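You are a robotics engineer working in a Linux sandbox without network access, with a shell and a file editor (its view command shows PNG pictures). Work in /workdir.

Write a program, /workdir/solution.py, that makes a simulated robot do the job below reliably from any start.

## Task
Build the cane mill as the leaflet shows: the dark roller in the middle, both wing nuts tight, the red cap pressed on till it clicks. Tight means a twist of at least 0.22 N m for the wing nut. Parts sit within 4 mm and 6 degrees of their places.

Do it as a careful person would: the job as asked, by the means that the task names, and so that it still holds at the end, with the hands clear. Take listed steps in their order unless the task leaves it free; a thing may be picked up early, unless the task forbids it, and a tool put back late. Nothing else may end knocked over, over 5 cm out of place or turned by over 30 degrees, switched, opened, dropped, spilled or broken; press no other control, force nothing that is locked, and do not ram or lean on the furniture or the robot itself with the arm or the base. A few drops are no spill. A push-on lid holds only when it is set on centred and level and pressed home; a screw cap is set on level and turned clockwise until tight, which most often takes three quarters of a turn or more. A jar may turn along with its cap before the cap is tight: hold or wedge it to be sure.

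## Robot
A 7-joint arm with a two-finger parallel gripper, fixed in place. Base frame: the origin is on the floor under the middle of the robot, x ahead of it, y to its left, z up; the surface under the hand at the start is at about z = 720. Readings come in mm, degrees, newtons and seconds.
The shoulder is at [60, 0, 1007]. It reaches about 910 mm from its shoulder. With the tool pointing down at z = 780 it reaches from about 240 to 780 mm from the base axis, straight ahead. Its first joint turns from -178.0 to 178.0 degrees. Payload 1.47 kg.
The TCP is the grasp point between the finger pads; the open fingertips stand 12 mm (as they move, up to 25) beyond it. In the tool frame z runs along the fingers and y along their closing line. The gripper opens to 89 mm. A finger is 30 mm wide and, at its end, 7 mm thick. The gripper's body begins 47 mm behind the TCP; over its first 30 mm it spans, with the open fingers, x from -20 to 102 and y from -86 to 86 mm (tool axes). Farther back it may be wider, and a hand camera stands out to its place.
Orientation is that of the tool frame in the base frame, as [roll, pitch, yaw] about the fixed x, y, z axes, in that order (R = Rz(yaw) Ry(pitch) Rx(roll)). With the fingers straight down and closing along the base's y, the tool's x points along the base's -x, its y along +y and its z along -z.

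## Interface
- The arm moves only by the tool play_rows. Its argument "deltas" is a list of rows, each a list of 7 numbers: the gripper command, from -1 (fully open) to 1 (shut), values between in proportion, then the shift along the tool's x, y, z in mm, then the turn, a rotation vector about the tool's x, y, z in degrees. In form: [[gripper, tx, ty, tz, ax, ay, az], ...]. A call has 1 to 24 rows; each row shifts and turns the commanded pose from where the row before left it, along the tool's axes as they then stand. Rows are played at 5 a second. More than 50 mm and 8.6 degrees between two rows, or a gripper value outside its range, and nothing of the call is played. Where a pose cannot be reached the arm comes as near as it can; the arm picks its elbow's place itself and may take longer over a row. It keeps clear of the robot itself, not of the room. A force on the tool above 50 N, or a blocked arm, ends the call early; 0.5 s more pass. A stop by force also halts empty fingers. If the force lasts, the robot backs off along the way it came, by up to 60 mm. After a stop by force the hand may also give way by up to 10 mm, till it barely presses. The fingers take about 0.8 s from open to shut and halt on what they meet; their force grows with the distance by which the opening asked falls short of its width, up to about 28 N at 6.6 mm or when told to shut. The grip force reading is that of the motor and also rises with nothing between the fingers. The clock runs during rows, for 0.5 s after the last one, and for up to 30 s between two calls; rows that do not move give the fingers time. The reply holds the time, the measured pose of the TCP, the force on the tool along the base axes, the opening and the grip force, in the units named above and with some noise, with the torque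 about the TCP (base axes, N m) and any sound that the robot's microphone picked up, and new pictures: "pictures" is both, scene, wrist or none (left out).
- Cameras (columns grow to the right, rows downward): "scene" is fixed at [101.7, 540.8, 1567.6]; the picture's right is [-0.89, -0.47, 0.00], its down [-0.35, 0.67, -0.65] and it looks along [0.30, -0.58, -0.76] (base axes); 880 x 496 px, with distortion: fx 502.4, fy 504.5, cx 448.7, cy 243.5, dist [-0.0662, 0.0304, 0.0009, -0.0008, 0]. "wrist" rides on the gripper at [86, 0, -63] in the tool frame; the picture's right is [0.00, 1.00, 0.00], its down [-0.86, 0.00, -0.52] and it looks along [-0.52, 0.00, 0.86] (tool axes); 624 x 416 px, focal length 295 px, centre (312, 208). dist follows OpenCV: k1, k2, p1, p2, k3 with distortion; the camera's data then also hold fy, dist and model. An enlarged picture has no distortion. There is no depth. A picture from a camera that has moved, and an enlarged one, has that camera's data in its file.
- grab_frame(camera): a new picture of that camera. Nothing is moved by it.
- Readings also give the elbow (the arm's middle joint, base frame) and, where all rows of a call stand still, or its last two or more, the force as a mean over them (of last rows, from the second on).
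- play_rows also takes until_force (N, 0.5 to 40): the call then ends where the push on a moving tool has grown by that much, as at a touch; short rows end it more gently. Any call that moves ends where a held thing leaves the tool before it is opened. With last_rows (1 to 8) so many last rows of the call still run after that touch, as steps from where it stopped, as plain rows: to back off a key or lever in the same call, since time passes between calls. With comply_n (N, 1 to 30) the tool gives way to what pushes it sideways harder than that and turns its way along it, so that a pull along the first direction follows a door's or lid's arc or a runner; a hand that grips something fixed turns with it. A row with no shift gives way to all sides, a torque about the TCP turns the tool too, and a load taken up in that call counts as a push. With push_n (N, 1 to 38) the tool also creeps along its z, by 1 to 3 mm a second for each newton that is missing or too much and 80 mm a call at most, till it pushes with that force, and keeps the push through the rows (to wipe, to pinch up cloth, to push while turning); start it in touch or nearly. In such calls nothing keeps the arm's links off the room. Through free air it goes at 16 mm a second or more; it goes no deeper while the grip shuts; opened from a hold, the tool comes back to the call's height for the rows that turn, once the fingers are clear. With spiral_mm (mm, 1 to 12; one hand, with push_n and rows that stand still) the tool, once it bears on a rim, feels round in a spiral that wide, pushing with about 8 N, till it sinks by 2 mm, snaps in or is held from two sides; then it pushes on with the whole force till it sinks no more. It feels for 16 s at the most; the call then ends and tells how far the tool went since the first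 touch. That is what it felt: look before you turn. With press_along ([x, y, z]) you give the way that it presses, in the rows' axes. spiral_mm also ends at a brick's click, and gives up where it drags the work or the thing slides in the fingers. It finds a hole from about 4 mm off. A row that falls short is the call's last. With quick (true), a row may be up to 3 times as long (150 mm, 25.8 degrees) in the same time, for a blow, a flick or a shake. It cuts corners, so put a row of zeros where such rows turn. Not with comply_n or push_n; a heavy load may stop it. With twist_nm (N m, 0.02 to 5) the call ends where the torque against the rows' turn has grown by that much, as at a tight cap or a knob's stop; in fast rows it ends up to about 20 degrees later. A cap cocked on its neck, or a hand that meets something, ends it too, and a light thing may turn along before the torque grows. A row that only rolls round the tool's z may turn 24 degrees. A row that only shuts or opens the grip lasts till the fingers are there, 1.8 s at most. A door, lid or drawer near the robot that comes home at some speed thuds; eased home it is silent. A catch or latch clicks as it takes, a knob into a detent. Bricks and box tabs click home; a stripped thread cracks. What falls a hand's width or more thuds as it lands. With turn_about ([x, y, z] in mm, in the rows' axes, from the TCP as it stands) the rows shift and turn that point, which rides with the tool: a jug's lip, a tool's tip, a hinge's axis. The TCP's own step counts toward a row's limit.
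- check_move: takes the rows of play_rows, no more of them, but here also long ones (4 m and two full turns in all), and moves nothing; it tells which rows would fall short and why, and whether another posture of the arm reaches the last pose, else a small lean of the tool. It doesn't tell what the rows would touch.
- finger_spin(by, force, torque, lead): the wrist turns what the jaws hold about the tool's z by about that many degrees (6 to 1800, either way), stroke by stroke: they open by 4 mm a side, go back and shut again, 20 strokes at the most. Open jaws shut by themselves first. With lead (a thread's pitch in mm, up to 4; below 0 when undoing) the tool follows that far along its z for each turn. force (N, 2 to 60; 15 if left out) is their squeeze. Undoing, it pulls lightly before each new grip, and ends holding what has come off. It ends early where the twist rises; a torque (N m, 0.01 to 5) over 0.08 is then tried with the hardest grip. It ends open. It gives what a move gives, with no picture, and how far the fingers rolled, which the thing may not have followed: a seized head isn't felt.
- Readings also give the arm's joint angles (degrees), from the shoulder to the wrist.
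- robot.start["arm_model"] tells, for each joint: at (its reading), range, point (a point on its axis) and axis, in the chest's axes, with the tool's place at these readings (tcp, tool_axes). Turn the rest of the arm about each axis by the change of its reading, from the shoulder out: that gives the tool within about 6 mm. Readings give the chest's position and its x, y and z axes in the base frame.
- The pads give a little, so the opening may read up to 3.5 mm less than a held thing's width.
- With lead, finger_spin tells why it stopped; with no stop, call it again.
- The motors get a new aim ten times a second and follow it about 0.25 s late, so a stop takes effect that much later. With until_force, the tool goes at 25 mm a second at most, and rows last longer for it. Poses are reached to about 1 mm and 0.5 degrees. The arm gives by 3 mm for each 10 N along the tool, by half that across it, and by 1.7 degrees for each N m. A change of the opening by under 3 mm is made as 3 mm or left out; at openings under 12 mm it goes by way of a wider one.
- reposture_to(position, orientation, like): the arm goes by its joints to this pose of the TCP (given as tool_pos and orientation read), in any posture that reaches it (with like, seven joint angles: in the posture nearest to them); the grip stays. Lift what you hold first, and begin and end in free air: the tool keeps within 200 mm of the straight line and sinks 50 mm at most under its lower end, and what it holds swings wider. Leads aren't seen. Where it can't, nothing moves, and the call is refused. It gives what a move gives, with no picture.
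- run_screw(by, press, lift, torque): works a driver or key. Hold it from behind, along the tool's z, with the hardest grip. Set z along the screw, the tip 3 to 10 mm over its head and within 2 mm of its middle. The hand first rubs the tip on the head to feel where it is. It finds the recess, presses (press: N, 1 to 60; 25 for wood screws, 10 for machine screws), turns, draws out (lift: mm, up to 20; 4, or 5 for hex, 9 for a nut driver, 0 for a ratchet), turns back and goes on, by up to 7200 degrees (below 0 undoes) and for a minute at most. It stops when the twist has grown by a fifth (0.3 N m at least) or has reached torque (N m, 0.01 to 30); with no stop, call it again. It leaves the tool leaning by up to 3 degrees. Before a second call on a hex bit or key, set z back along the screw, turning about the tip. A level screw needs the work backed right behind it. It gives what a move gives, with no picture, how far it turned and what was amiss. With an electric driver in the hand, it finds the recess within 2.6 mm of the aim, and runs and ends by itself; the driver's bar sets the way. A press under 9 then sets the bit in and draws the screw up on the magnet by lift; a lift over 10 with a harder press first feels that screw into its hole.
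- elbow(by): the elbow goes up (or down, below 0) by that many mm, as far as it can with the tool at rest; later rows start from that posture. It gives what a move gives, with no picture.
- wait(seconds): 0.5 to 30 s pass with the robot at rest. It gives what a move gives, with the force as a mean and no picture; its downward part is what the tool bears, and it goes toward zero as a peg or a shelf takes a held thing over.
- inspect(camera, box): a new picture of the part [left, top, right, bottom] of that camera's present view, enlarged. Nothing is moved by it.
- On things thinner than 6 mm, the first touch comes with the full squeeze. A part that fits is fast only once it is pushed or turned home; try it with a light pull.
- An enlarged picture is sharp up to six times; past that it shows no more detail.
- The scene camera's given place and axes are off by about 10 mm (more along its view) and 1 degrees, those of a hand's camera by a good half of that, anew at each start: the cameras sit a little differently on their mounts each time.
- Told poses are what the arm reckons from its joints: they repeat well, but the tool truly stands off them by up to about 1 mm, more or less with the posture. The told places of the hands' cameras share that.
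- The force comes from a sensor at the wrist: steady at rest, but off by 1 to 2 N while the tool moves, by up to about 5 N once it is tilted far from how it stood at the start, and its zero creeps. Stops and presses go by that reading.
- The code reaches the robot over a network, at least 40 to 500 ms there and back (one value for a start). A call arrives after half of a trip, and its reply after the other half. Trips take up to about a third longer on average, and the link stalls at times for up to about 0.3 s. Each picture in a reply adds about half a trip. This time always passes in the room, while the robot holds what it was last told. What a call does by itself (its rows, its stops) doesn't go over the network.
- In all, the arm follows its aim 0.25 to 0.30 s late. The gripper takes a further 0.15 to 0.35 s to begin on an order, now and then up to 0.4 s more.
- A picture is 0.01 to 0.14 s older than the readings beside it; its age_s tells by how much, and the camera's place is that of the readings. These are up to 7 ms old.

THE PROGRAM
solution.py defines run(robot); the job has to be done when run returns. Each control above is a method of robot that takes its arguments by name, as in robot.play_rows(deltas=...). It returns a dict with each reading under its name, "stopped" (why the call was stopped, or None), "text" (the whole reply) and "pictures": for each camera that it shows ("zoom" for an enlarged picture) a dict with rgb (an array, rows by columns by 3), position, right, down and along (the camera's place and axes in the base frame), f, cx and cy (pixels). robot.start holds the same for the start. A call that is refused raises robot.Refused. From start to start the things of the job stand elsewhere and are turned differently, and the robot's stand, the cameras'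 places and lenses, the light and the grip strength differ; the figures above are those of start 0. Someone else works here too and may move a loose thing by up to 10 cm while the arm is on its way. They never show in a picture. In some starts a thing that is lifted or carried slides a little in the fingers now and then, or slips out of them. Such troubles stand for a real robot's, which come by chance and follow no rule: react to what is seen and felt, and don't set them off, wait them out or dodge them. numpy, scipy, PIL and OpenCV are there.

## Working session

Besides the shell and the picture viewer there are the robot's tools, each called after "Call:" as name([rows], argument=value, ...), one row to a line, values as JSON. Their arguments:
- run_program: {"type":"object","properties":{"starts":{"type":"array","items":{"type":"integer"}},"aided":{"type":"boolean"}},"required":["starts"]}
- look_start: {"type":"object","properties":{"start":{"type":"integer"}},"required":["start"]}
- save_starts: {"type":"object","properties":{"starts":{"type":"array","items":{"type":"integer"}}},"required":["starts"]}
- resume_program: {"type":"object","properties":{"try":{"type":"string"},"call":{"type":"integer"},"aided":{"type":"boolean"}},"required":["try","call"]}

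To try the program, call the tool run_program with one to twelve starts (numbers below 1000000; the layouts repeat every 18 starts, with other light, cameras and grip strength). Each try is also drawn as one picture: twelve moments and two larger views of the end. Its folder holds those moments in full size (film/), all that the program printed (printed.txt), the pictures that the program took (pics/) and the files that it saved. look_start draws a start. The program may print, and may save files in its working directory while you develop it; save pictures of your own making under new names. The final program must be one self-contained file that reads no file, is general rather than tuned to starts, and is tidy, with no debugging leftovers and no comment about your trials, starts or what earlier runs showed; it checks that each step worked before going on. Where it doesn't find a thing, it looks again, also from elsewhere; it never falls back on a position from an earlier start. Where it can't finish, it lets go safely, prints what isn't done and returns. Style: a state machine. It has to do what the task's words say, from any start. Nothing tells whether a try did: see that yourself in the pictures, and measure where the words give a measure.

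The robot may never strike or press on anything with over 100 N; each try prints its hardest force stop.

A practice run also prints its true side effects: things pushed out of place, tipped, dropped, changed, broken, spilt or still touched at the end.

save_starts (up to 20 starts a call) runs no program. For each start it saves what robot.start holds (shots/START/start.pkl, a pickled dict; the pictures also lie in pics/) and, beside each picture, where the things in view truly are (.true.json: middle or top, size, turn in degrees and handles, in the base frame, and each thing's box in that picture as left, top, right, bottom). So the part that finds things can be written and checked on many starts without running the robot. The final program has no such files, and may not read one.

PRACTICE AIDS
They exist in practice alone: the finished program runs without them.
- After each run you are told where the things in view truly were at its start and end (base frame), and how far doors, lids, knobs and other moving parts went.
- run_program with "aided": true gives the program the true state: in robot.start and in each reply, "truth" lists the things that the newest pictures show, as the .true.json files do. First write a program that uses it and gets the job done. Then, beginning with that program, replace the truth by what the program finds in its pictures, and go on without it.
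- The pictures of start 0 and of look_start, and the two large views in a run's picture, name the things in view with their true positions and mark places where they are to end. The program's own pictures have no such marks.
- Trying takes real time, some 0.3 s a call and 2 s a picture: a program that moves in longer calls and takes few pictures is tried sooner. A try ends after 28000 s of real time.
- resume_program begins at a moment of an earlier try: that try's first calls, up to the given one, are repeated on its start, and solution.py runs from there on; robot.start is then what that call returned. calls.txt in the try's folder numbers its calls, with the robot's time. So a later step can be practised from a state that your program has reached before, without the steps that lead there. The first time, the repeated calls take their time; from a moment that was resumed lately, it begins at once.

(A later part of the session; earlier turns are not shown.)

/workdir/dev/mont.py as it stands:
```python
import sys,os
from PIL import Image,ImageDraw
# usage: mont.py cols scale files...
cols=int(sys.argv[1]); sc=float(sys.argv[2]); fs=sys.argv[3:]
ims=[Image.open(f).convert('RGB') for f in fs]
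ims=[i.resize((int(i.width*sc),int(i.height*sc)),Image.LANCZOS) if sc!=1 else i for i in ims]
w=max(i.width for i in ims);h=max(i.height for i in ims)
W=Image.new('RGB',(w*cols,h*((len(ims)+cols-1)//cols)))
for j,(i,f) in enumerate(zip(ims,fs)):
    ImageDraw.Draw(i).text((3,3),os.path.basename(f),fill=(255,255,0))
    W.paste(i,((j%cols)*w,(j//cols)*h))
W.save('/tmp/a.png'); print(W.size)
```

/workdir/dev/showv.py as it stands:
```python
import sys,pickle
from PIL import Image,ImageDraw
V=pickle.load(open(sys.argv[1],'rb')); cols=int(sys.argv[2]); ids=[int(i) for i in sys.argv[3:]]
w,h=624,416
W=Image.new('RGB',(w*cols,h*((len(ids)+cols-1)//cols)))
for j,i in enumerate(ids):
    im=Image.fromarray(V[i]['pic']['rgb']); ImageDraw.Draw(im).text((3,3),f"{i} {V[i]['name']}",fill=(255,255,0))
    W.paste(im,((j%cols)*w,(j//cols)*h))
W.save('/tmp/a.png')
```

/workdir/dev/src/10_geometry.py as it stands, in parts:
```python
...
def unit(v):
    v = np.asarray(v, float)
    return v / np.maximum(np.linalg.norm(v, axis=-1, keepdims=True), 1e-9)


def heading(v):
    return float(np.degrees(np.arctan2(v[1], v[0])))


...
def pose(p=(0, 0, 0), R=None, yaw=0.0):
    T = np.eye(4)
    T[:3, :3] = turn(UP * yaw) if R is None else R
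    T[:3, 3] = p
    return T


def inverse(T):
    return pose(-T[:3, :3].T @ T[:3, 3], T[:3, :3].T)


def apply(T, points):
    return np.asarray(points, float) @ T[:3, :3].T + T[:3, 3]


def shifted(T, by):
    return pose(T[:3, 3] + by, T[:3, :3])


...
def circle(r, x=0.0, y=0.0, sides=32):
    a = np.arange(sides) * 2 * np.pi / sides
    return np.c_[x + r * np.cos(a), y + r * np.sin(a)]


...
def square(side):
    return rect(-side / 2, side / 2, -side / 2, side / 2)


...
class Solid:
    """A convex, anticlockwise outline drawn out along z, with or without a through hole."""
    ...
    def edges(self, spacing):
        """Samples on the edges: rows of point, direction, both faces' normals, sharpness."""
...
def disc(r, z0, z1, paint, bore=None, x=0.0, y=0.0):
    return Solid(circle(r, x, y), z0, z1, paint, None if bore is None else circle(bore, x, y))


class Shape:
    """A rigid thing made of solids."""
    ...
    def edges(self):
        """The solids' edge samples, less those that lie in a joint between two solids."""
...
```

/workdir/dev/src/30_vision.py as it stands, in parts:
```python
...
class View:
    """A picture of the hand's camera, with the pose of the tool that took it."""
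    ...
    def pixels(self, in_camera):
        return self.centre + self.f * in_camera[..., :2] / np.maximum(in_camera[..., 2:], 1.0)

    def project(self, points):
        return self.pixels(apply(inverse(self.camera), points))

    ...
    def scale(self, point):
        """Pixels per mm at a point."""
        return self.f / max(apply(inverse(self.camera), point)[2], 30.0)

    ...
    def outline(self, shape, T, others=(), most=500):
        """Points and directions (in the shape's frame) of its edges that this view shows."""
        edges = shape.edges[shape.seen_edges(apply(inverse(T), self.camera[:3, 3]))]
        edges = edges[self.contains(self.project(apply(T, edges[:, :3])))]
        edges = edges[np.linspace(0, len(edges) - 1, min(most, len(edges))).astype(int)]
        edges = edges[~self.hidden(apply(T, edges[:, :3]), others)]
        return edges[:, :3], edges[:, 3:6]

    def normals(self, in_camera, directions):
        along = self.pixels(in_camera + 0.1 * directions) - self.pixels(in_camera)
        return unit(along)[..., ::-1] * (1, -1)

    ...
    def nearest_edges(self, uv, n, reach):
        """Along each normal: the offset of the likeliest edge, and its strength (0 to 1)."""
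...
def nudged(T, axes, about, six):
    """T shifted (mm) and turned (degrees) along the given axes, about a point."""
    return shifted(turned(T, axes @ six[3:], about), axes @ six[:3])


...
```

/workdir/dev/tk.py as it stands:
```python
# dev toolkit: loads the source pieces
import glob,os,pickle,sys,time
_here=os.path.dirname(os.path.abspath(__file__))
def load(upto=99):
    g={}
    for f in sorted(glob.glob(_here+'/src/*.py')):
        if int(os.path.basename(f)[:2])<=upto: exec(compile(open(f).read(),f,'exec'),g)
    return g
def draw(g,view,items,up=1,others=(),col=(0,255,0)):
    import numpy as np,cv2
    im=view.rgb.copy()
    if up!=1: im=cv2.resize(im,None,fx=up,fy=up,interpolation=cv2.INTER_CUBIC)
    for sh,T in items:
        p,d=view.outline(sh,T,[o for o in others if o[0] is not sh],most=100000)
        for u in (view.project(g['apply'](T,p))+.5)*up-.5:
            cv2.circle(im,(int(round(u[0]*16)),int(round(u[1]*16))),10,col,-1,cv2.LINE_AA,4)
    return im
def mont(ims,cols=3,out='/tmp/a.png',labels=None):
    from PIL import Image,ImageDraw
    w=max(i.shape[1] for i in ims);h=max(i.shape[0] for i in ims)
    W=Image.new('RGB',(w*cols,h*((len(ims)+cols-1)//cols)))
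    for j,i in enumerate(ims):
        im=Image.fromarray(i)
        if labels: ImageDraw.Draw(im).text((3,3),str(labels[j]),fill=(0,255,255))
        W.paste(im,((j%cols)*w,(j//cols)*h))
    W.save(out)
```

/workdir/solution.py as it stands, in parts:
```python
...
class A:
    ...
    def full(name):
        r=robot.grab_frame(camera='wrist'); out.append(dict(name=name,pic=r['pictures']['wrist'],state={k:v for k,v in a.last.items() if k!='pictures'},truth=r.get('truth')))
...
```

View /tmp/a.png

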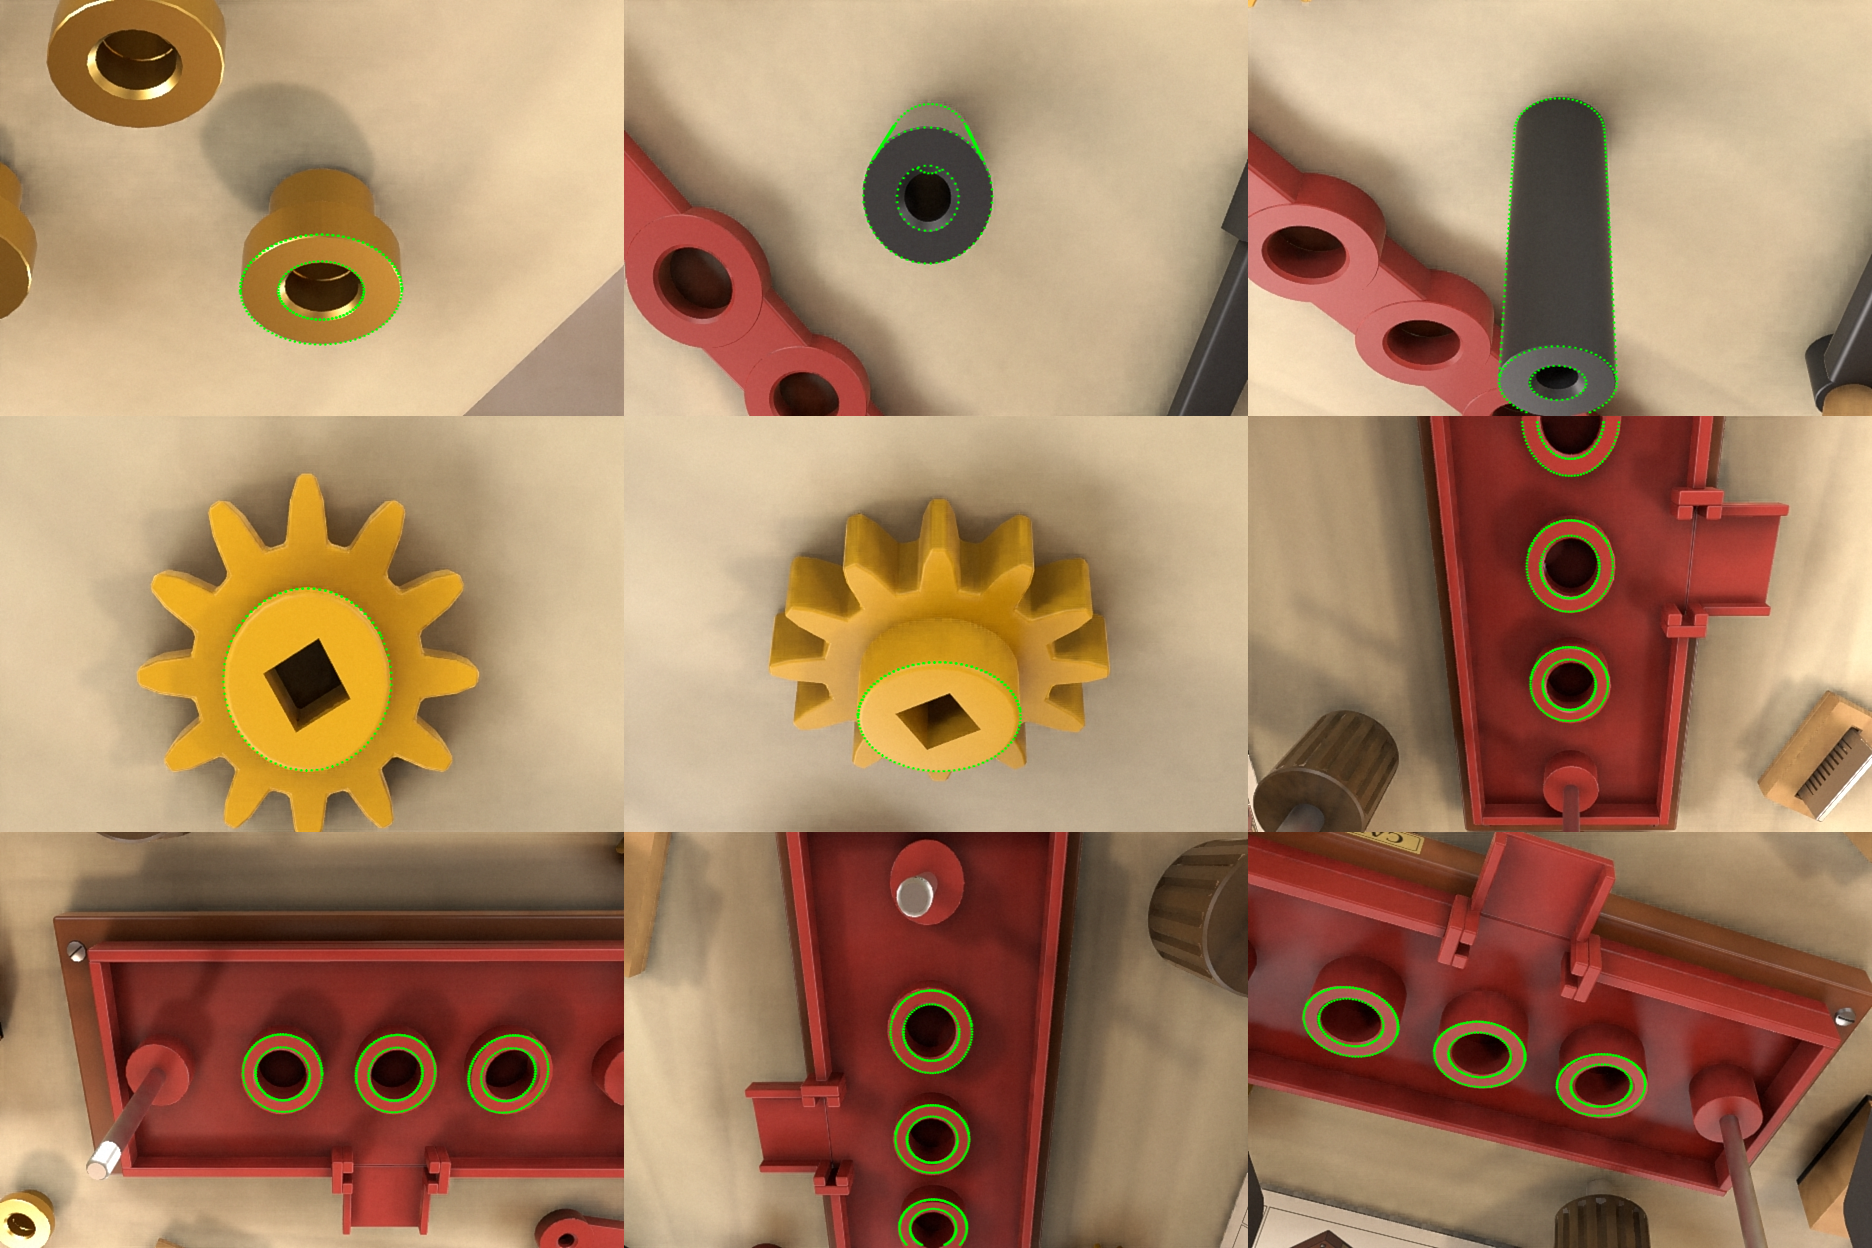

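```bash
cd /workdir/dev; cat > /tmp/cal1.py <<'E'
import sys; sys.path.insert(0,'/workdir/dev')
import tk; G=tk.load(30); globals().update(G)
import pickle,time
from scipy.optimize import least_squares
np.set_printoptions(precision=2,suppress=True,linewidth=150)
V=pickle.load(open('/workdir/dev/views0.pkl','rb'))
W=[View(v['pic'],NOMINAL_HAND_EYE,88.8) for v in V]
obs=pickle.load(open('/tmp/obs.pkl','rb'))
tops={29:(0,[23]),30:(0,[23]),18:(1,[75]),19:(1,[75,0]),20:(2,[22]),21:(2,[22])}
def HE(x): return nudged(NOMINAL_HAND_EYE,np.eye(3),NOMINAL_HAND_EYE[:3,3],x[:6])
def res(x):
    r=[x[:3]/6,x[3:6]/.6,x[6:12]/.6]
    for i,T0,T in obs:
        if i in tops:
            k,zs=tops[i]; P=np.array([(0,0,z) for z in zs]); Q=apply(T0,P)+[*x[6+2*k:8+2*k],0]
        else:
            P=np.array([(a,0,42) for a in(-50,0,50)]); Q=apply(pose((578+x[12],-78+x[13],720+x[14]),yaw=90+x[15]),P*[1+x[16]/50,1,1])
        u=W[i].project(apply(T,P)); v=W[i].pixels(apply(inverse(W[i].tool@HE(x)),Q))
        r.append(((u-v)/W[i].scale(Q[0])/.2).ravel())
    return np.concatenate(r)
s=least_squares(res,np.zeros(17)); print(s.x); print(s.fun[12:]*.2); print(np.sqrt(np.diag(np.linalg.inv(s.jac.T@s.jac))))
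pickle.dump(HE(s.x),open('/workdir/dev/he0.pkl','wb'))
E
python3 /tmp/cal1.py
cat > /tmp/orth.py <<'E'
import sys; sys.path.insert(0,'/workdir/dev')
import tk; G=tk.load(30); globals().update(G)
import pickle,time
np.set_printoptions(precision=1,suppress=True,linewidth=150)
V=pickle.load(open('/workdir/dev/views0.pkl','rb')); HE=pickle.load(open('/workdir/dev/he0.pkl','rb'))
W=[View(v['pic'],HE,88.8) for v in V]
def ray(i,u,v):
    C=W[i].camera; return C[:3,3],unit(C[:3,:3]@np.r_[(np.array([u,v])-W[i].centre)/W[i].f,1])
def tri(*obs):
    A=np.zeros((3,3));b=np.zeros(3)
    for o in obs:
        p,d=ray(*o);M=np.eye(3)-np.outer(d,d);A+=M;b+=M@p
    return np.linalg.solve(A,b)
def orth(i,T,x0,x1,y0,y1,k,grid=5):
    xs=np.arange(x0,x1,1/k);ys=np.arange(y1,y0,-1/k)
    P=np.stack([*np.meshgrid(xs,ys),np.zeros((len(ys),len(xs)))],-1)
    uv=W[i].project(apply(T,P)).astype(np.float32)
    im=cv2.remap(W[i].rgb,uv,None,cv2.INTER_CUBIC)
    o=im.copy()
    for x in range(int(np.ceil(x0/grid))*grid,int(x1),grid):
        cv2.line(o,(int(round((x-x0)*k)),0),(int(round((x-x0)*k)),9999),(0,255,255) if x%(2*grid) else (0,0,255),1)
    for y in range(int(np.ceil(y0/grid))*grid,int(y1),grid):
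        cv2.line(o,(0,int(round((y1-y)*k))),(9999,int(round((y1-y)*k))),(0,255,255) if y%(2*grid) else (0,0,255),1)
    im=cv2.addWeighted(im,.72,o,.28,0)
    for x in range(int(np.ceil(x0/grid/2))*grid*2,int(x1),grid*2): cv2.putText(im,str(x),(int((x-x0)*k)+1,im.shape[0]-3),0,.35,(255,255,255))
    for y in range(int(np.ceil(y0/grid/2))*grid*2,int(y1),grid*2): cv2.putText(im,str(y),(0,int((y1-y)*k)-1),0,.35,(255,255,255))
    return im
E
```

```text
[ 8.06  1.57  3.39  0.39 -0.34  0.3   0.48  1.11  1.07  0.4   0.48 -0.03  3.42 -1.52  2.36 -0.24  0.15]
[-0.33  0.35  0.23 -0.45  0.1  -0.16  0.09  0.09 -0.32  0.43 -0.27  0.    0.23  0.06 -0.17 -0.2  -0.15 -0.12 -0.13  0.02 -0.21  0.31  0.07  0.27
  0.23  0.23  0.26 -0.54  0.29 -0.4   0.32 -0.03 -0.63  0.1  -0.3  -0.16 -0.02 -0.42  0.31  0.16  0.16  0.27  0.04  0.43]
[0.36 0.37 0.4  0.08 0.08 0.03 0.16 0.18 0.24 0.25 0.21 0.2  0.06 0.07 0.28 0.09 0.08]
```

```bash
cd /workdir/dev; cat > /tmp/m1.py <<'E'
exec(open('/tmp/orth.py').read())
B=pose((581.4,-79.5,720),yaw=-.2); Bi=inverse(B)
def t(n,*o): print(n,apply(Bi,tri(*o)))
t('stud top',(12,339,154),(4,0,0)) if 0 else None
t('stud+ top',(2,97,338),(4,291,64))
t('boss+ top',(2,157,242),(4,302,50),(0,323,373),(6,478,280))
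t('post inner corner +,-x',(13,357,130),(11,386,238),(8,232,258))
t('post +x corner outer',(13,247,203),(11,281,283))
t('spout end +',(13,541,155),(11,558,204),(8,322,68))
t('spout floor seam',(13,320,60),(11,339,90))
t('wall corner ++',(2,90,114),(0,222,408),(6,476,361),(9,216,393))
t('screw ++',(2,77,120),(33,432,211))
t('screw -+',(6,597,185),(33,606,214))
t('plate corner ++',(2,54,86),(33,406,224))
t('rack hole',(33,428,354),(34,437,314))
t('rack c1',(33,372,295),(34,380,272))
t('rack c2',(33,495,299),(34,504,274))
t('leaflet corner',(33,197,331),(34,194,277))
t('king pin top',(33,306,168),(34,0,0)) if 0 else None
tk.mont([orth(13,B@pose((0,0,58)),-90,-30,-10,40,14),orth(2,B@pose((0,0,44)),-100,75,-60,145,4.2)],2)
E
python3 /tmp/m1.py
```

```text
stud+ top [ -1.3 106.2 141.4]
boss+ top [ -1.1 106.   42.1]
post inner corner +,-x [-57.9  17.7  46.7]
post +x corner outer [-41.9  27.9  46. ]
spout end + [-88.4  21.3  34.2]
spout floor seam [-53.2   8.5  20.4]
wall corner ++ [ 51.5 129.5  39.7]
screw ++ [ 42.1 148.3  -4.8]
screw -+ [-48.5 141.4  19.9]
plate corner ++ [ 56.7 156.5  -4.9]
rack hole [ 38.4 228.4  27.9]
rack c1 [ 76.  188.9  29.6]
rack c2 [  5.1 190.2  28.2]
leaflet corner [185.4 226.    8.6]
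```

View /tmp/a.png

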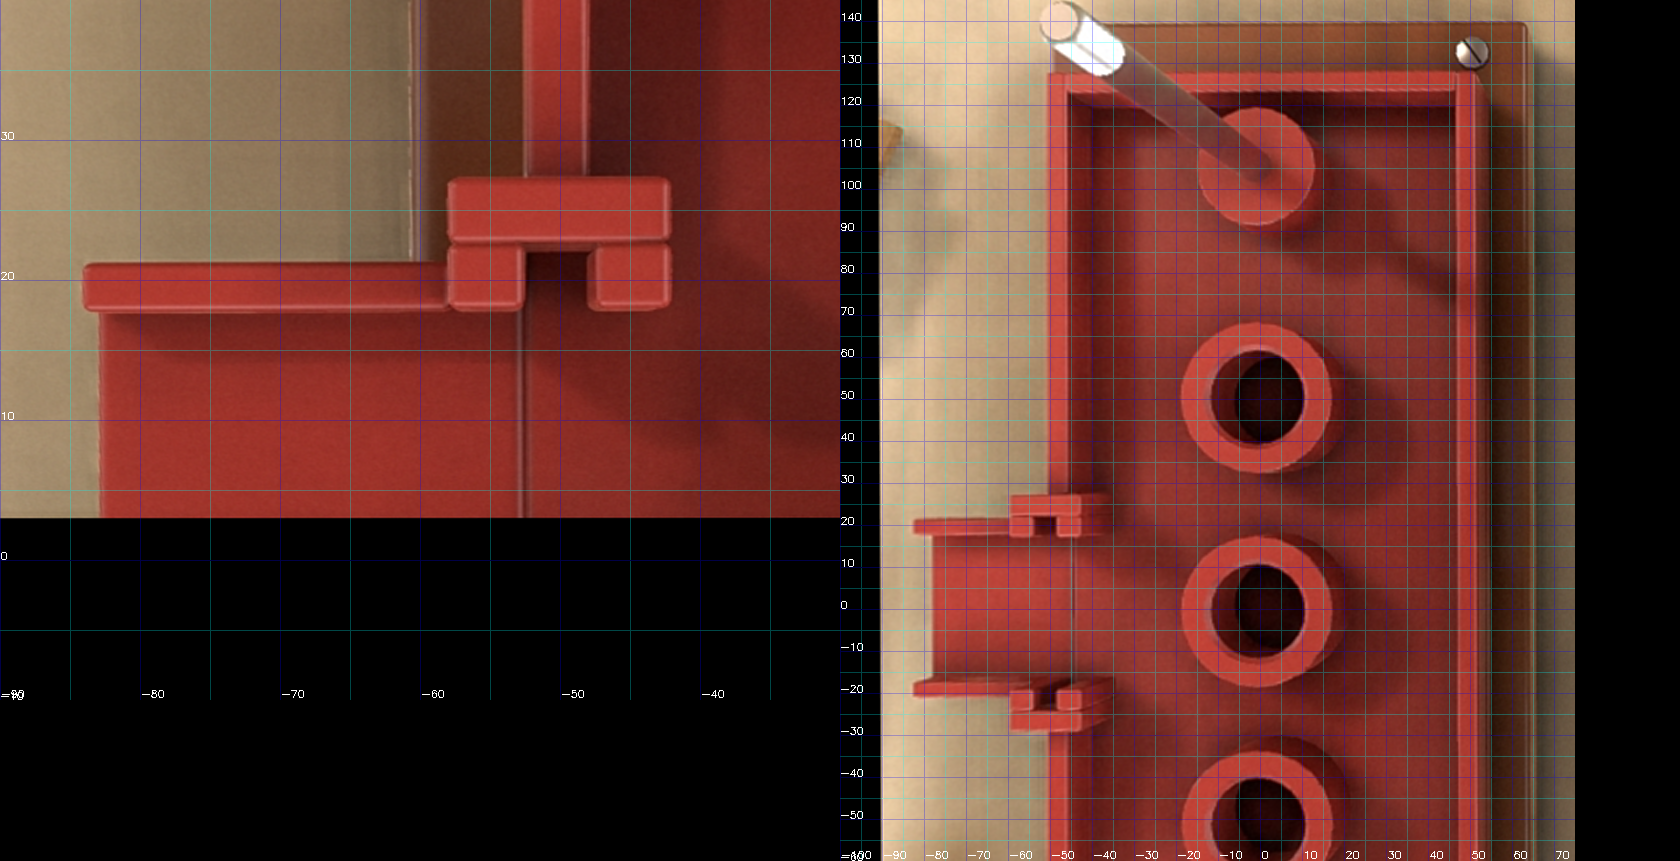

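```bash
cd /workdir/dev; cat > shapefit.py <<'E'
exec(open('/tmp/orth.py').read())
from scipy.spatial import cKDTree
def raw(sh): return np.vstack([s.edges(sh.spacing) for s in sh.solids])
def shapefit(make,par,items,pose_sig,reach=(2,1.5,1,.7,.5,.4,.3,.3),vsig=.3,W=W,others=()):
    """par: name->(value,sigma); items: list of (T,[view ids])"""
    names=list(par); p0=np.array([par[n][0] for n in names],float); ps=[par[n][1] for n in names]
    vids=[(k,i) for k,(T,ids) in enumerate(items) for i in ids]
    sig=np.r_[ps,np.tile(np.maximum(pose_sig,1e-4),len(items)),np.full(3*len(vids),vsig)]
    x=np.zeros(len(sig)); n=len(names); m=n+6*len(items)
    def TT(x,k,j): 
        T=items[k][0]; return shifted(nudged(T,np.eye(3),T[:3,3],x[n+6*k:n+6*k+6]),x[m+3*j:m+3*j+3])
    for now in reach:
        mk=lambda d:make(**dict(zip(names,p0+x[:n]+d)))
        sh=mk(1e-6); R0=raw(sh); dR=[]
        for a in range(n):
            R1=raw(mk(np.eye(n)[a]*1e-4+1e-6)); dR.append((R1[:,:3]-R0[:,:3])/1e-4 if R1.shape==R0.shape else 0*R0[:,:3])
        tree=cKDTree(R0[:,:6]); H=np.diag(sig**-2.);g=-x/sig**2;sup=[]
        for j,(k,i) in enumerate(vids):
            v=W[i];T=TT(x,k,j);P,D=v.outline(sh,T,others,most=3000)
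            if len(P)<5: continue
            idx=tree.query(np.c_[P,D])[1]; C=inverse(v.camera)
            at=apply(C@T,P);uv=v.pixels(at);nn=v.normals(at,D@(C@T)[:3,:3].T);sc=v.f/np.median(at[:,2]);w=max(1.2,now*sc)
            off,st=v.nearest_edges(uv,nn,w)
            J=np.zeros((len(P),len(x)))
            for a in range(n): J[:,a]=((v.pixels(apply(C@T,P+dR[a][idx]*.01))-uv)*nn).sum(1)/.01
            for a in [*range(n+6*k,n+6*k+6),*range(m+3*j,m+3*j+3)]:
                J[:,a]=((v.pixels(apply(C@TT(x+np.eye(len(x))[a]*.01,k,j),P))-uv)*nn).sum(1)/.01
            wt=st/(1+(off/w)**2)**2/w**2*.5
            H+=J.T@(J*wt[:,None]);g+=J.T@(wt*off);sup.append(np.mean(st*(abs(off)<1.5*w)))
        x+=np.linalg.solve(H,g)
    sd=np.sqrt(np.diag(np.linalg.inv(H)))
    print(', '.join(f'{a}={b:.2f}({c:.1f})' for a,b,c in zip(names,p0+x[:n],sd)))
    for k in range(len(items)):
        T=nudged(items[k][0],np.eye(3),items[k][0][:3,3],x[n+6*k:n+6*k+6]); print(' pose',T[:3,3],round(heading(T[:3,0]),2),x[n+6*k+3:n+6*k+6])
    print(' support',np.round(sup,2).tolist())
    sh=make(**dict(zip(names,p0+x[:n])))
    return [tk.draw(G,W[i],[(sh,TT(x,k,j))]) for j,(k,i) in enumerate(vids)]
E
cp /tmp/orth.py /workdir/dev/orth.py
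cat > /tmp/m2.py <<'E'
exec(open('/workdir/dev/shapefit.py').read())
def base(px,py,pz,tx,ty,fz,wt,wz,sr,sb,sz,sp,br,bz,bp,ur,uz,cx,cw,gap,y0,y1,y2,cz,ex,ez,ey):
    S=[box(-px,px,-py,py,0,pz,'w'),box(-tx,tx,-ty,ty,pz,fz,'r'),box(tx-wt,tx,-ty,ty,fz,wz,'r'),box(ex,-tx,-ey,ey,fz-3,fz,'r')]
    for s in(1,-1):
        S+=[box(-tx,tx-wt,s*(ty-wt),s*ty,fz,wz,'r'),box(-tx,-tx+wt,s*y2,s*(ty-wt),fz,wz,'r'),disc(br,fz,bz,'r',y=s*bp),disc(ur,bz,uz,'s',y=s*bp),
            box(cx-cw,cx+cw,s*y1,s*y2,fz,cz,'r'),box(cx-cw,cx-gap,s*y0,s*y1,fz,cz,'r'),box(cx+gap,cx+cw,s*y0,s*y1,fz,cz,'r'),box(ex,cx-cw,s*y0,s*ey,fz,ez,'r')]
    S+=[disc(sr,fz,sz,'r',sb,y=k*sp) for k in(-1,0,1)]
    return Shape(S,2)
par=dict(px=(64,5),py=(146,5),pz=(14,5),tx=(52,3),ty=(129,3),fz=(23,5),wt=(4.5,1),wz=(39,4),sr=(18,1),sb=(11.3,1),sz=(44,2),sp=(50,1),br=(14,1),bz=(43,3),bp=(106,2),ur=(4,1),uz=(141,3),cx=(-50,2),cw=(8,1),gap=(2.6,1),y0=(18,1),y1=(22.8,1),y2=(27.5,1),cz=(50,4),ex=(-87,3),ez=(34,3),ey=(21.3,1))
ims=shapefit(base,par,[(pose((581.4,-79.5,720),yaw=-.2),[0,2,4,6,8,9,11,12,13,16,33,34])],[2,2,0,0,0,1],reach=(3,2,2,1.5,1,1,.7,.5,.4,.3))
tk.mont(ims[:9])
E
python3 /tmp/m2.py
```

```text
px=61.59(0.0), py=149.64(0.1), pz=17.02(0.2), tx=51.96(0.0), ty=130.05(0.1), fz=27.39(0.1), wt=5.07(0.0), wz=40.06(0.1), sr=18.03(0.0), sb=11.04(0.0), sz=44.28(0.1), sp=50.93(0.0), br=14.15(0.0), bz=44.67(0.2), bp=106.06(0.1), ur=3.92(0.0), uz=141.91(0.2), cx=-49.38(0.0), cw=8.39(0.0), gap=2.73(0.0), y0=18.06(0.0), y1=22.83(0.1), y2=27.94(0.1), cz=46.12(0.1), ex=-87.09(0.1), ez=34.06(0.2), ey=21.96(0.0)
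 pose [581.  -79.5 720. ] 0.0 [ 0.  -0.   0.2]
 support [0.9100000262260437, 0.9399999976158142, 0.8999999761581421, 0.8399999737739563, 0.8199999928474426, 0.9100000262260437, 0.8899999856948853, 0.8899999856948853, 0.9300000071525574, 0.8299999833106995, 0.949999988079071, 0.9300000071525574]
```

View /tmp/a.png

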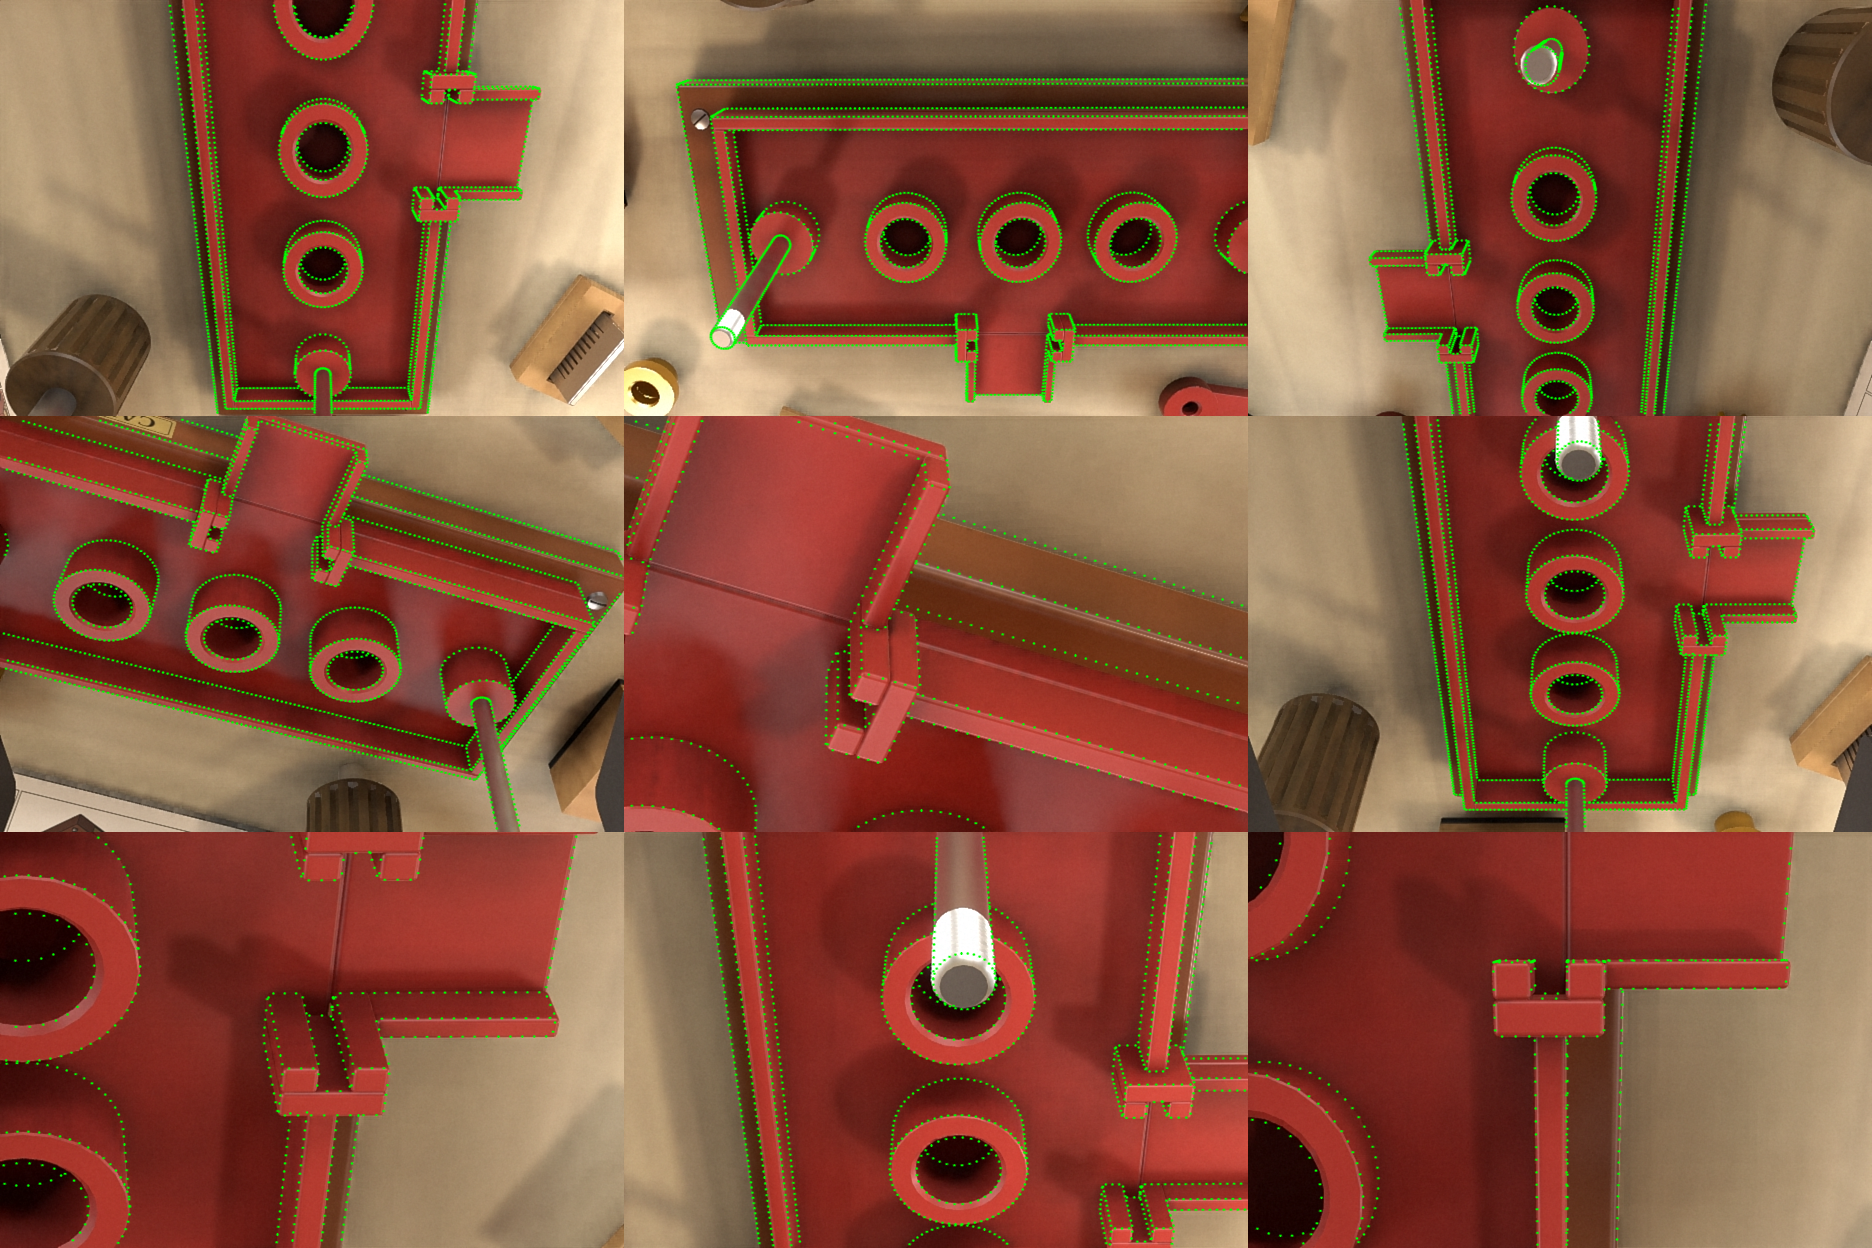

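```bash
cd /workdir/dev; cat > /tmp/m3.py <<'E'
exec(open('/workdir/dev/shapefit.py').read())
ims=[]
def bush(r,zf,rs,rb): return Shape([disc(r,zf,23,'b',rb),disc(rs,0,zf,'b',rb)],1)
ims+=shapefit(bush,dict(r=(16,.5),zf=(13,3),rs=(10.3,1),rb=(8.3,.5)),[(pose((347.5,185,720)),[29,30])],[1,1,.3,0,0,0])[1:]
def gear(rt,rr,wr,wt,wm,rm,zt,rh,sq):
    t=np.array([(rr-1,-wr),(rm,-wm),(rt,-wt),(rt,wt),(rm,wm),(rr-1,wr)])
    return Shape([Solid(circle(rr),0,zt,'y',square(sq)),Solid(circle(rh),zt,22,'y',square(sq))]+[Solid(t,0,zt,'y',frame=pose(yaw=30*k)) for k in range(12)],1.5)
ims+=shapefit(gear,dict(rt=(29,.5),rr=(20,1),wr=(3.2,1),wt=(1.1,1),wm=(2.6,1),rm=(25,.1),zt=(12,2),rh=(13.3,1),sq=(10.8,1)),[(pose((366.5,-419,720),yaw=-114),[20,21])],[1,1,.3,0,0,2])
def pillar(r,rb,h): return Shape([disc(r,0,h,'k',rb)],1.5)
shapefit(pillar,dict(r=(12.5,.5),rb=(4.6,.5),h=(75,.5)),[(pose((374,-312.6,720)),[18,19])],[1,1,.3,0,0,0])
def roller(r,z0,z1,rs,z2,sq,z3,rp=0,z4=0):
    return Shape([disc(r,z0,z1,'w'),disc(rs,0,z0,'s'),disc(rs,z1,z2,'s'),Solid(square(sq),z2,z3,'s')]+([disc(rp,z3,z4,'s')] if rp else []),1.5)
print('pale');ims+=shapefit(roller,dict(r=(24,.3),z0=(24,5),z1=(80,5),rs=(6.9,1),z2=(108,5),sq=(10,1),z3=(132,.5)),[(pose((516,271,720),yaw=123),[31,32])],[1,1,.3,0,0,2],reach=(4,3,2,1.5,1,.7,.5,.3))
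print('king');ims+=shapefit(roller,dict(r=(24,.3),z0=(24,5),z1=(80,5),rs=(6.9,1),z2=(108,5),sq=(10,1),z3=(146,4),rp=(3.8,1),z4=(156,.5)),[(pose((695,15,720),yaw=-158),[33,34])],[1,1,.3,0,0,2],reach=(4,3,2,1.5,1,.7,.5,.3))
def beam(p,e,r,rb,re,rbe,w,z,zw):
    return Shape([disc(r,0,z,'r',rb,x=k*p) for k in(-1,0,1)]+[disc(re,0,z,'r',rbe,x=s*e) for s in(-1,1)]+[box(s*a,s*b,-w,w,0,zw,'r') for s in(-1,1) for a,b in((15,p-15),(p+15,e-7))],2)
print('beam');ims+=shapefit(beam,dict(p=(51,.5),e=(106,1),r=(21,.5),rb=(11,1),re=(15,1),rbe=(5,1),w=(13,2),z=(12,.5),zw=(11.99,.001)),[(pose((459,-288,720),yaw=-99),[16,17,18,19])],[1,1,.3,0,0,2])[:2]
def crank(h,hz,sq,L,w,z0,z1,rk,kz,rh,H):
    return Shape([Solid(square(2*h),0,hz,'k',square(sq)),box(h,L-5,-w,w,z0,z1,'k'),disc(rk,0,kz,'k',x=L),disc(rh,kz,H,'w',x=L)],1.5)
print('crank');ims+=shapefit(crank,dict(h=(12,.5),hz=(17,3),sq=(10.8,1),L=(88,2),w=(8,2),z0=(6,3),z1=(15,3),rk=(11,1),kz=(16,3),rh=(10,1),H=(59,3)),[(pose((344-43.5*np.cos(.628),-206-43.5*np.sin(.628),720),yaw=36),[14,15,16,19])],[1,1,.3,0,0,2],reach=(3,3,2,1.5,1,.7,.5,.3))[:2]
tk.mont(ims[:12])
E
python3 /tmp/m3.py | sed 's/\(0\.[0-9][0-9]\)[0-9]*/\1/g'
```

```text
r=15.76(0.0), zf=14.38(0.2), rs=10.18(0.2), rb=7.32(0.1)
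 pose [347.5 185.2 719.7] -0.0 [ 0.  0. -0.]
 support [0.98, 0.79]
rt=28.69(0.1), rr=19.85(0.1), wr=3.49(0.1), wt=1.20(0.1), wm=2.70(0.0), rm=25.03(0.1), zt=11.55(0.1), rh=13.36(0.0), sq=10.17(0.1)
 pose [ 367.  -418.8  720.1] -113.93 [ 0.  -0.   0.1]
 support [0.91, 0.87]
r=12.34(0.0), rb=4.42(0.1), h=74.85(0.2)
 pose [ 374.  -312.6  720.1] -0.0 [ 0.  0. -0.]
 support [0.81, 0.85]
pale
r=23.92(0.1), z0=21.97(0.5), z1=82.21(0.4), rs=7.04(0.1), z2=107.46(0.5), sq=9.53(0.1), z3=131.80(0.4)
 pose [517.1 272.3 720. ] 121.22 [ 0.   0.  -1.8]
 support [0.89, 0.82]
king
r=23.80(0.1), z0=22.08(0.5), z1=82.22(0.4), rs=7.09(0.1), z2=106.45(0.4), sq=9.84(0.1), z3=144.08(0.4), rp=3.34(0.1), z4=155.84(0.4)
 pose [696.2  16.6 720. ] -158.6 [ 0.   0.  -0.6]
 support [0.80, 0.82]
beam
p=51.10(0.1), e=106.10(0.2), r=20.89(0.0), rb=11.16(0.0), re=14.82(0.1), rbe=4.16(0.1), w=13.70(0.1), z=11.15(0.1), zw=11.99(0.0)
 pose [ 459.8 -287.9  720.1] -98.83 [0.  0.  0.2]
 support [0.69, 0.68, 0.70, 0.55]
crank
h=11.98(0.0), hz=15.76(0.2), sq=10.03(0.2), L=87.91(0.2), w=8.65(0.0), z0=7.11(0.3), z1=15.09(0.2), rk=10.67(0.1), kz=16.00(3.0), rh=10.91(0.1), H=55.76(0.5)
 pose [ 309.6 -231.   720.1] 35.86 [-0.  -0.  -0.1]
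 support [0.87, 0.88, 0.89, 0.95]
```

View /tmp/a.png

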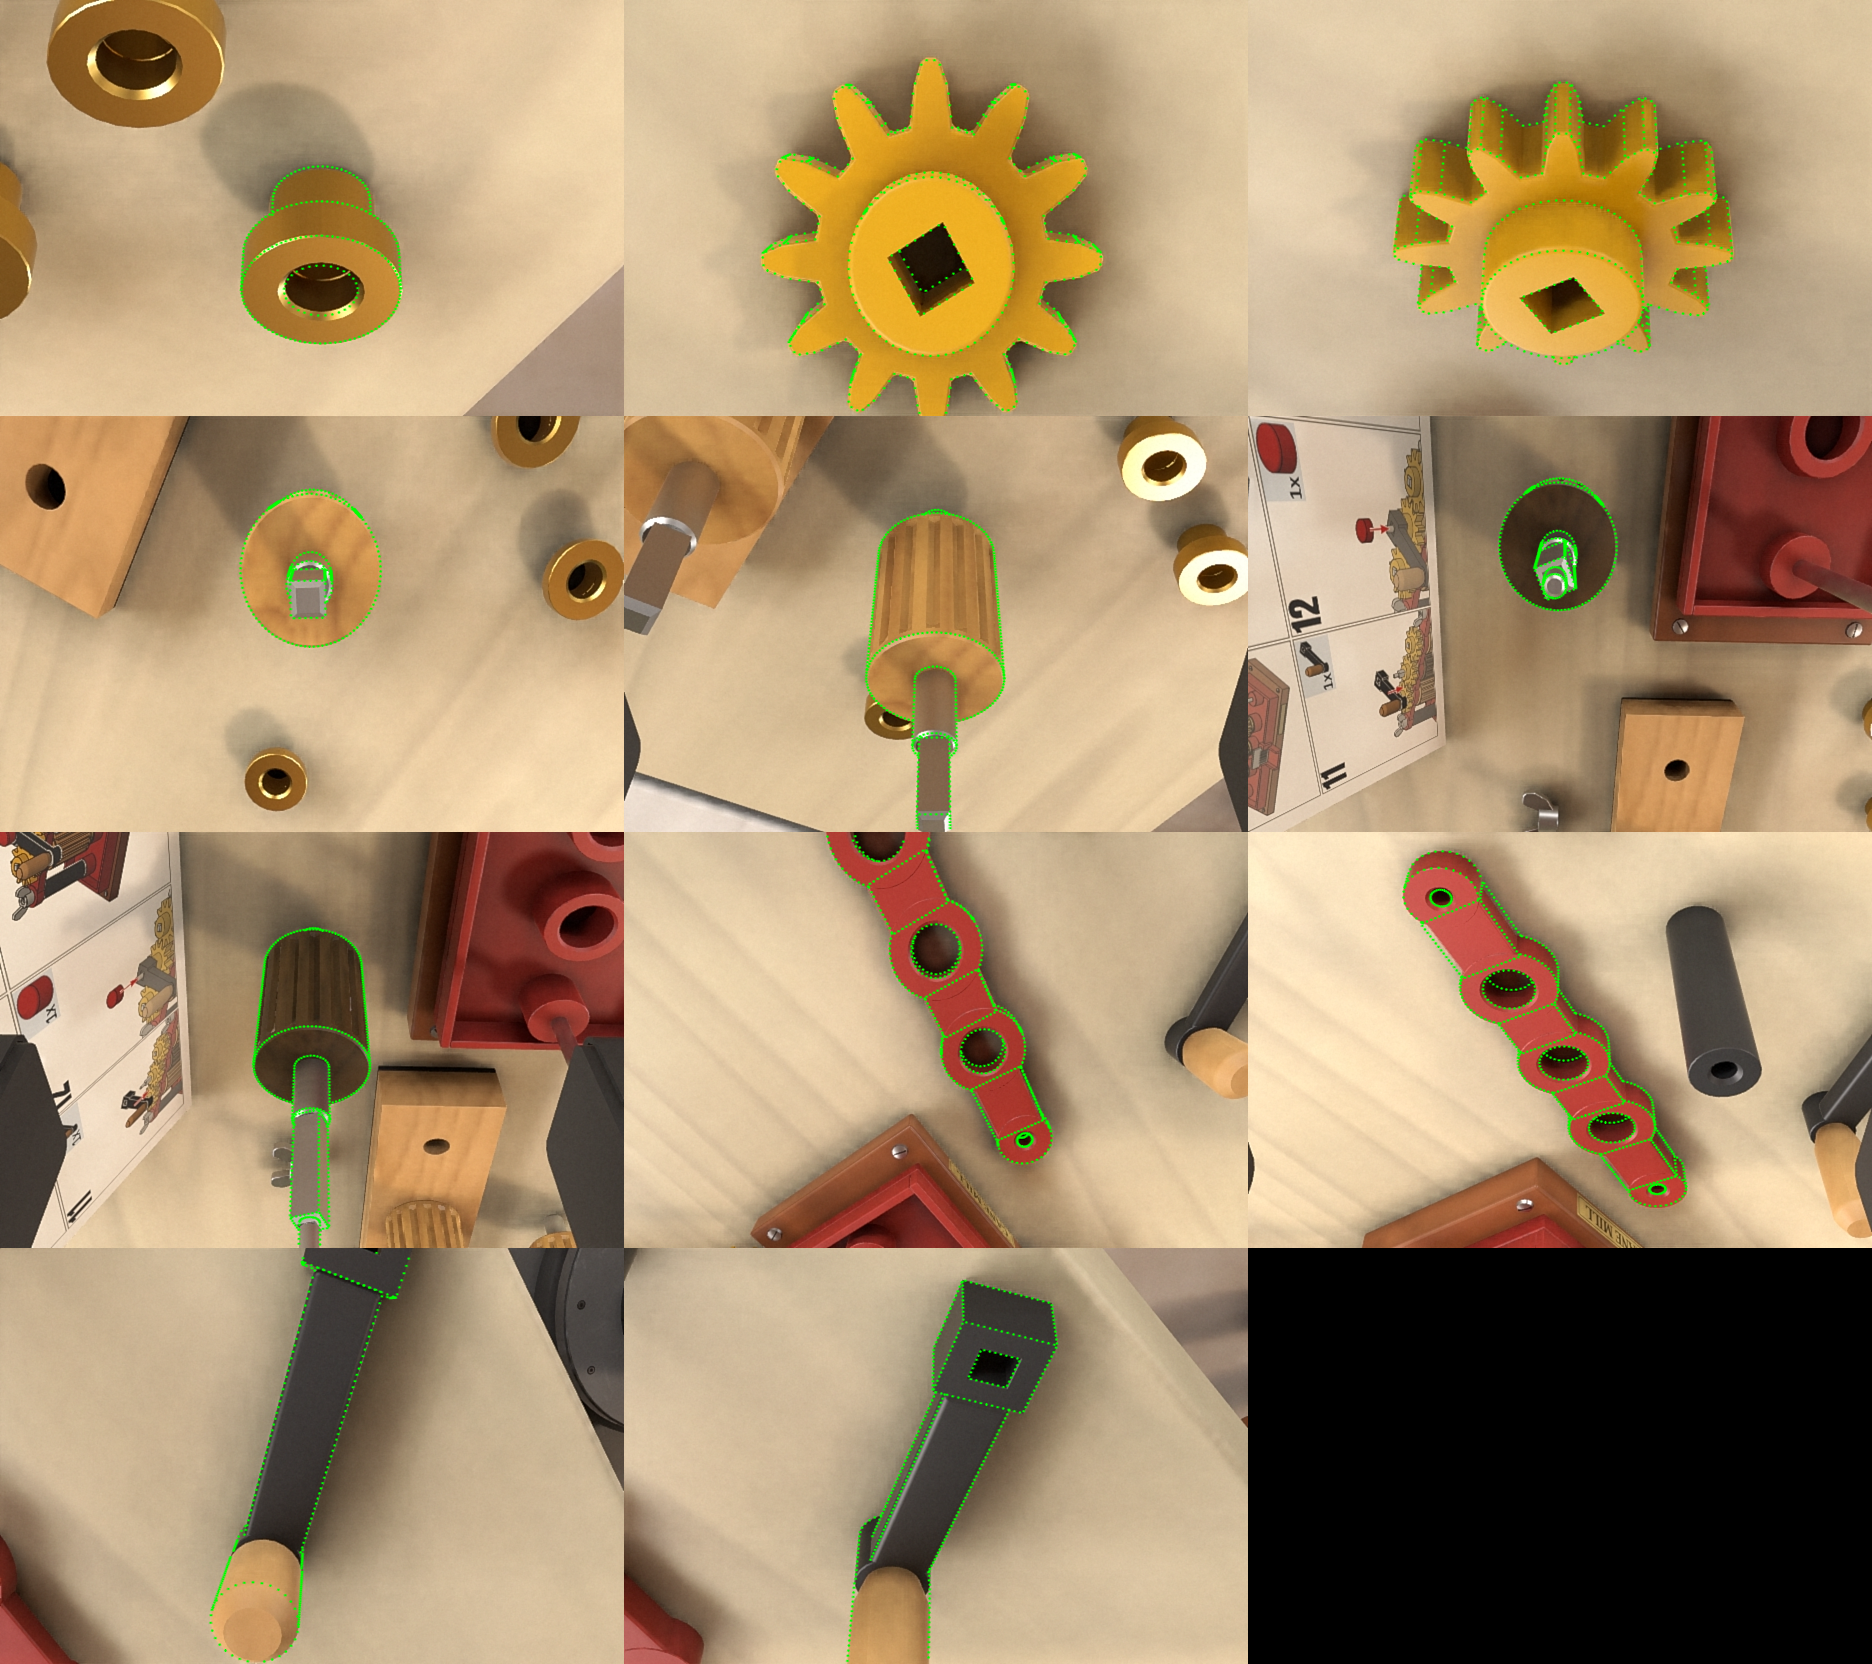

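```bash
cd /workdir/dev; cat > /tmp/m4.py <<'E'
exec(open('/workdir/dev/shapefit.py').read())
a=orth(24,pose((316,-24,731.5),yaw=88),-26,26,-16,22,12)
print('cap',tri((22,30,162),(23,77,225)))
print('holder',tri((27,306,4),(28,314,74)),tri((27,492,128),(28,480,141)),tri((27,136,364),(28,161,273)))
print('strainer',tri((27,374,130),(28,373,248)),tri((27,241,399),(28,257,383)))
b=orth(27,pose((440,26,738),yaw=-116),-36,36,-19,19,12)
tk.mont([a,b],2)
E
python3 /tmp/m4.py; python3 mont.py 1 1 /tmp/a.png >/dev/null; cp /tmp/a.png /tmp/b.png; python3 showv.py views0.pkl 3 1 3 5 7 10
```

```text
cap [ 571.3 -474.9  733.1]
holder [443.7  -9.2 736.6] [411.4   6.1 736.4] [471.3  47.6 736.5]
strainer [432.2   6.5 762.8] [450.8  46.9 761.6]
```

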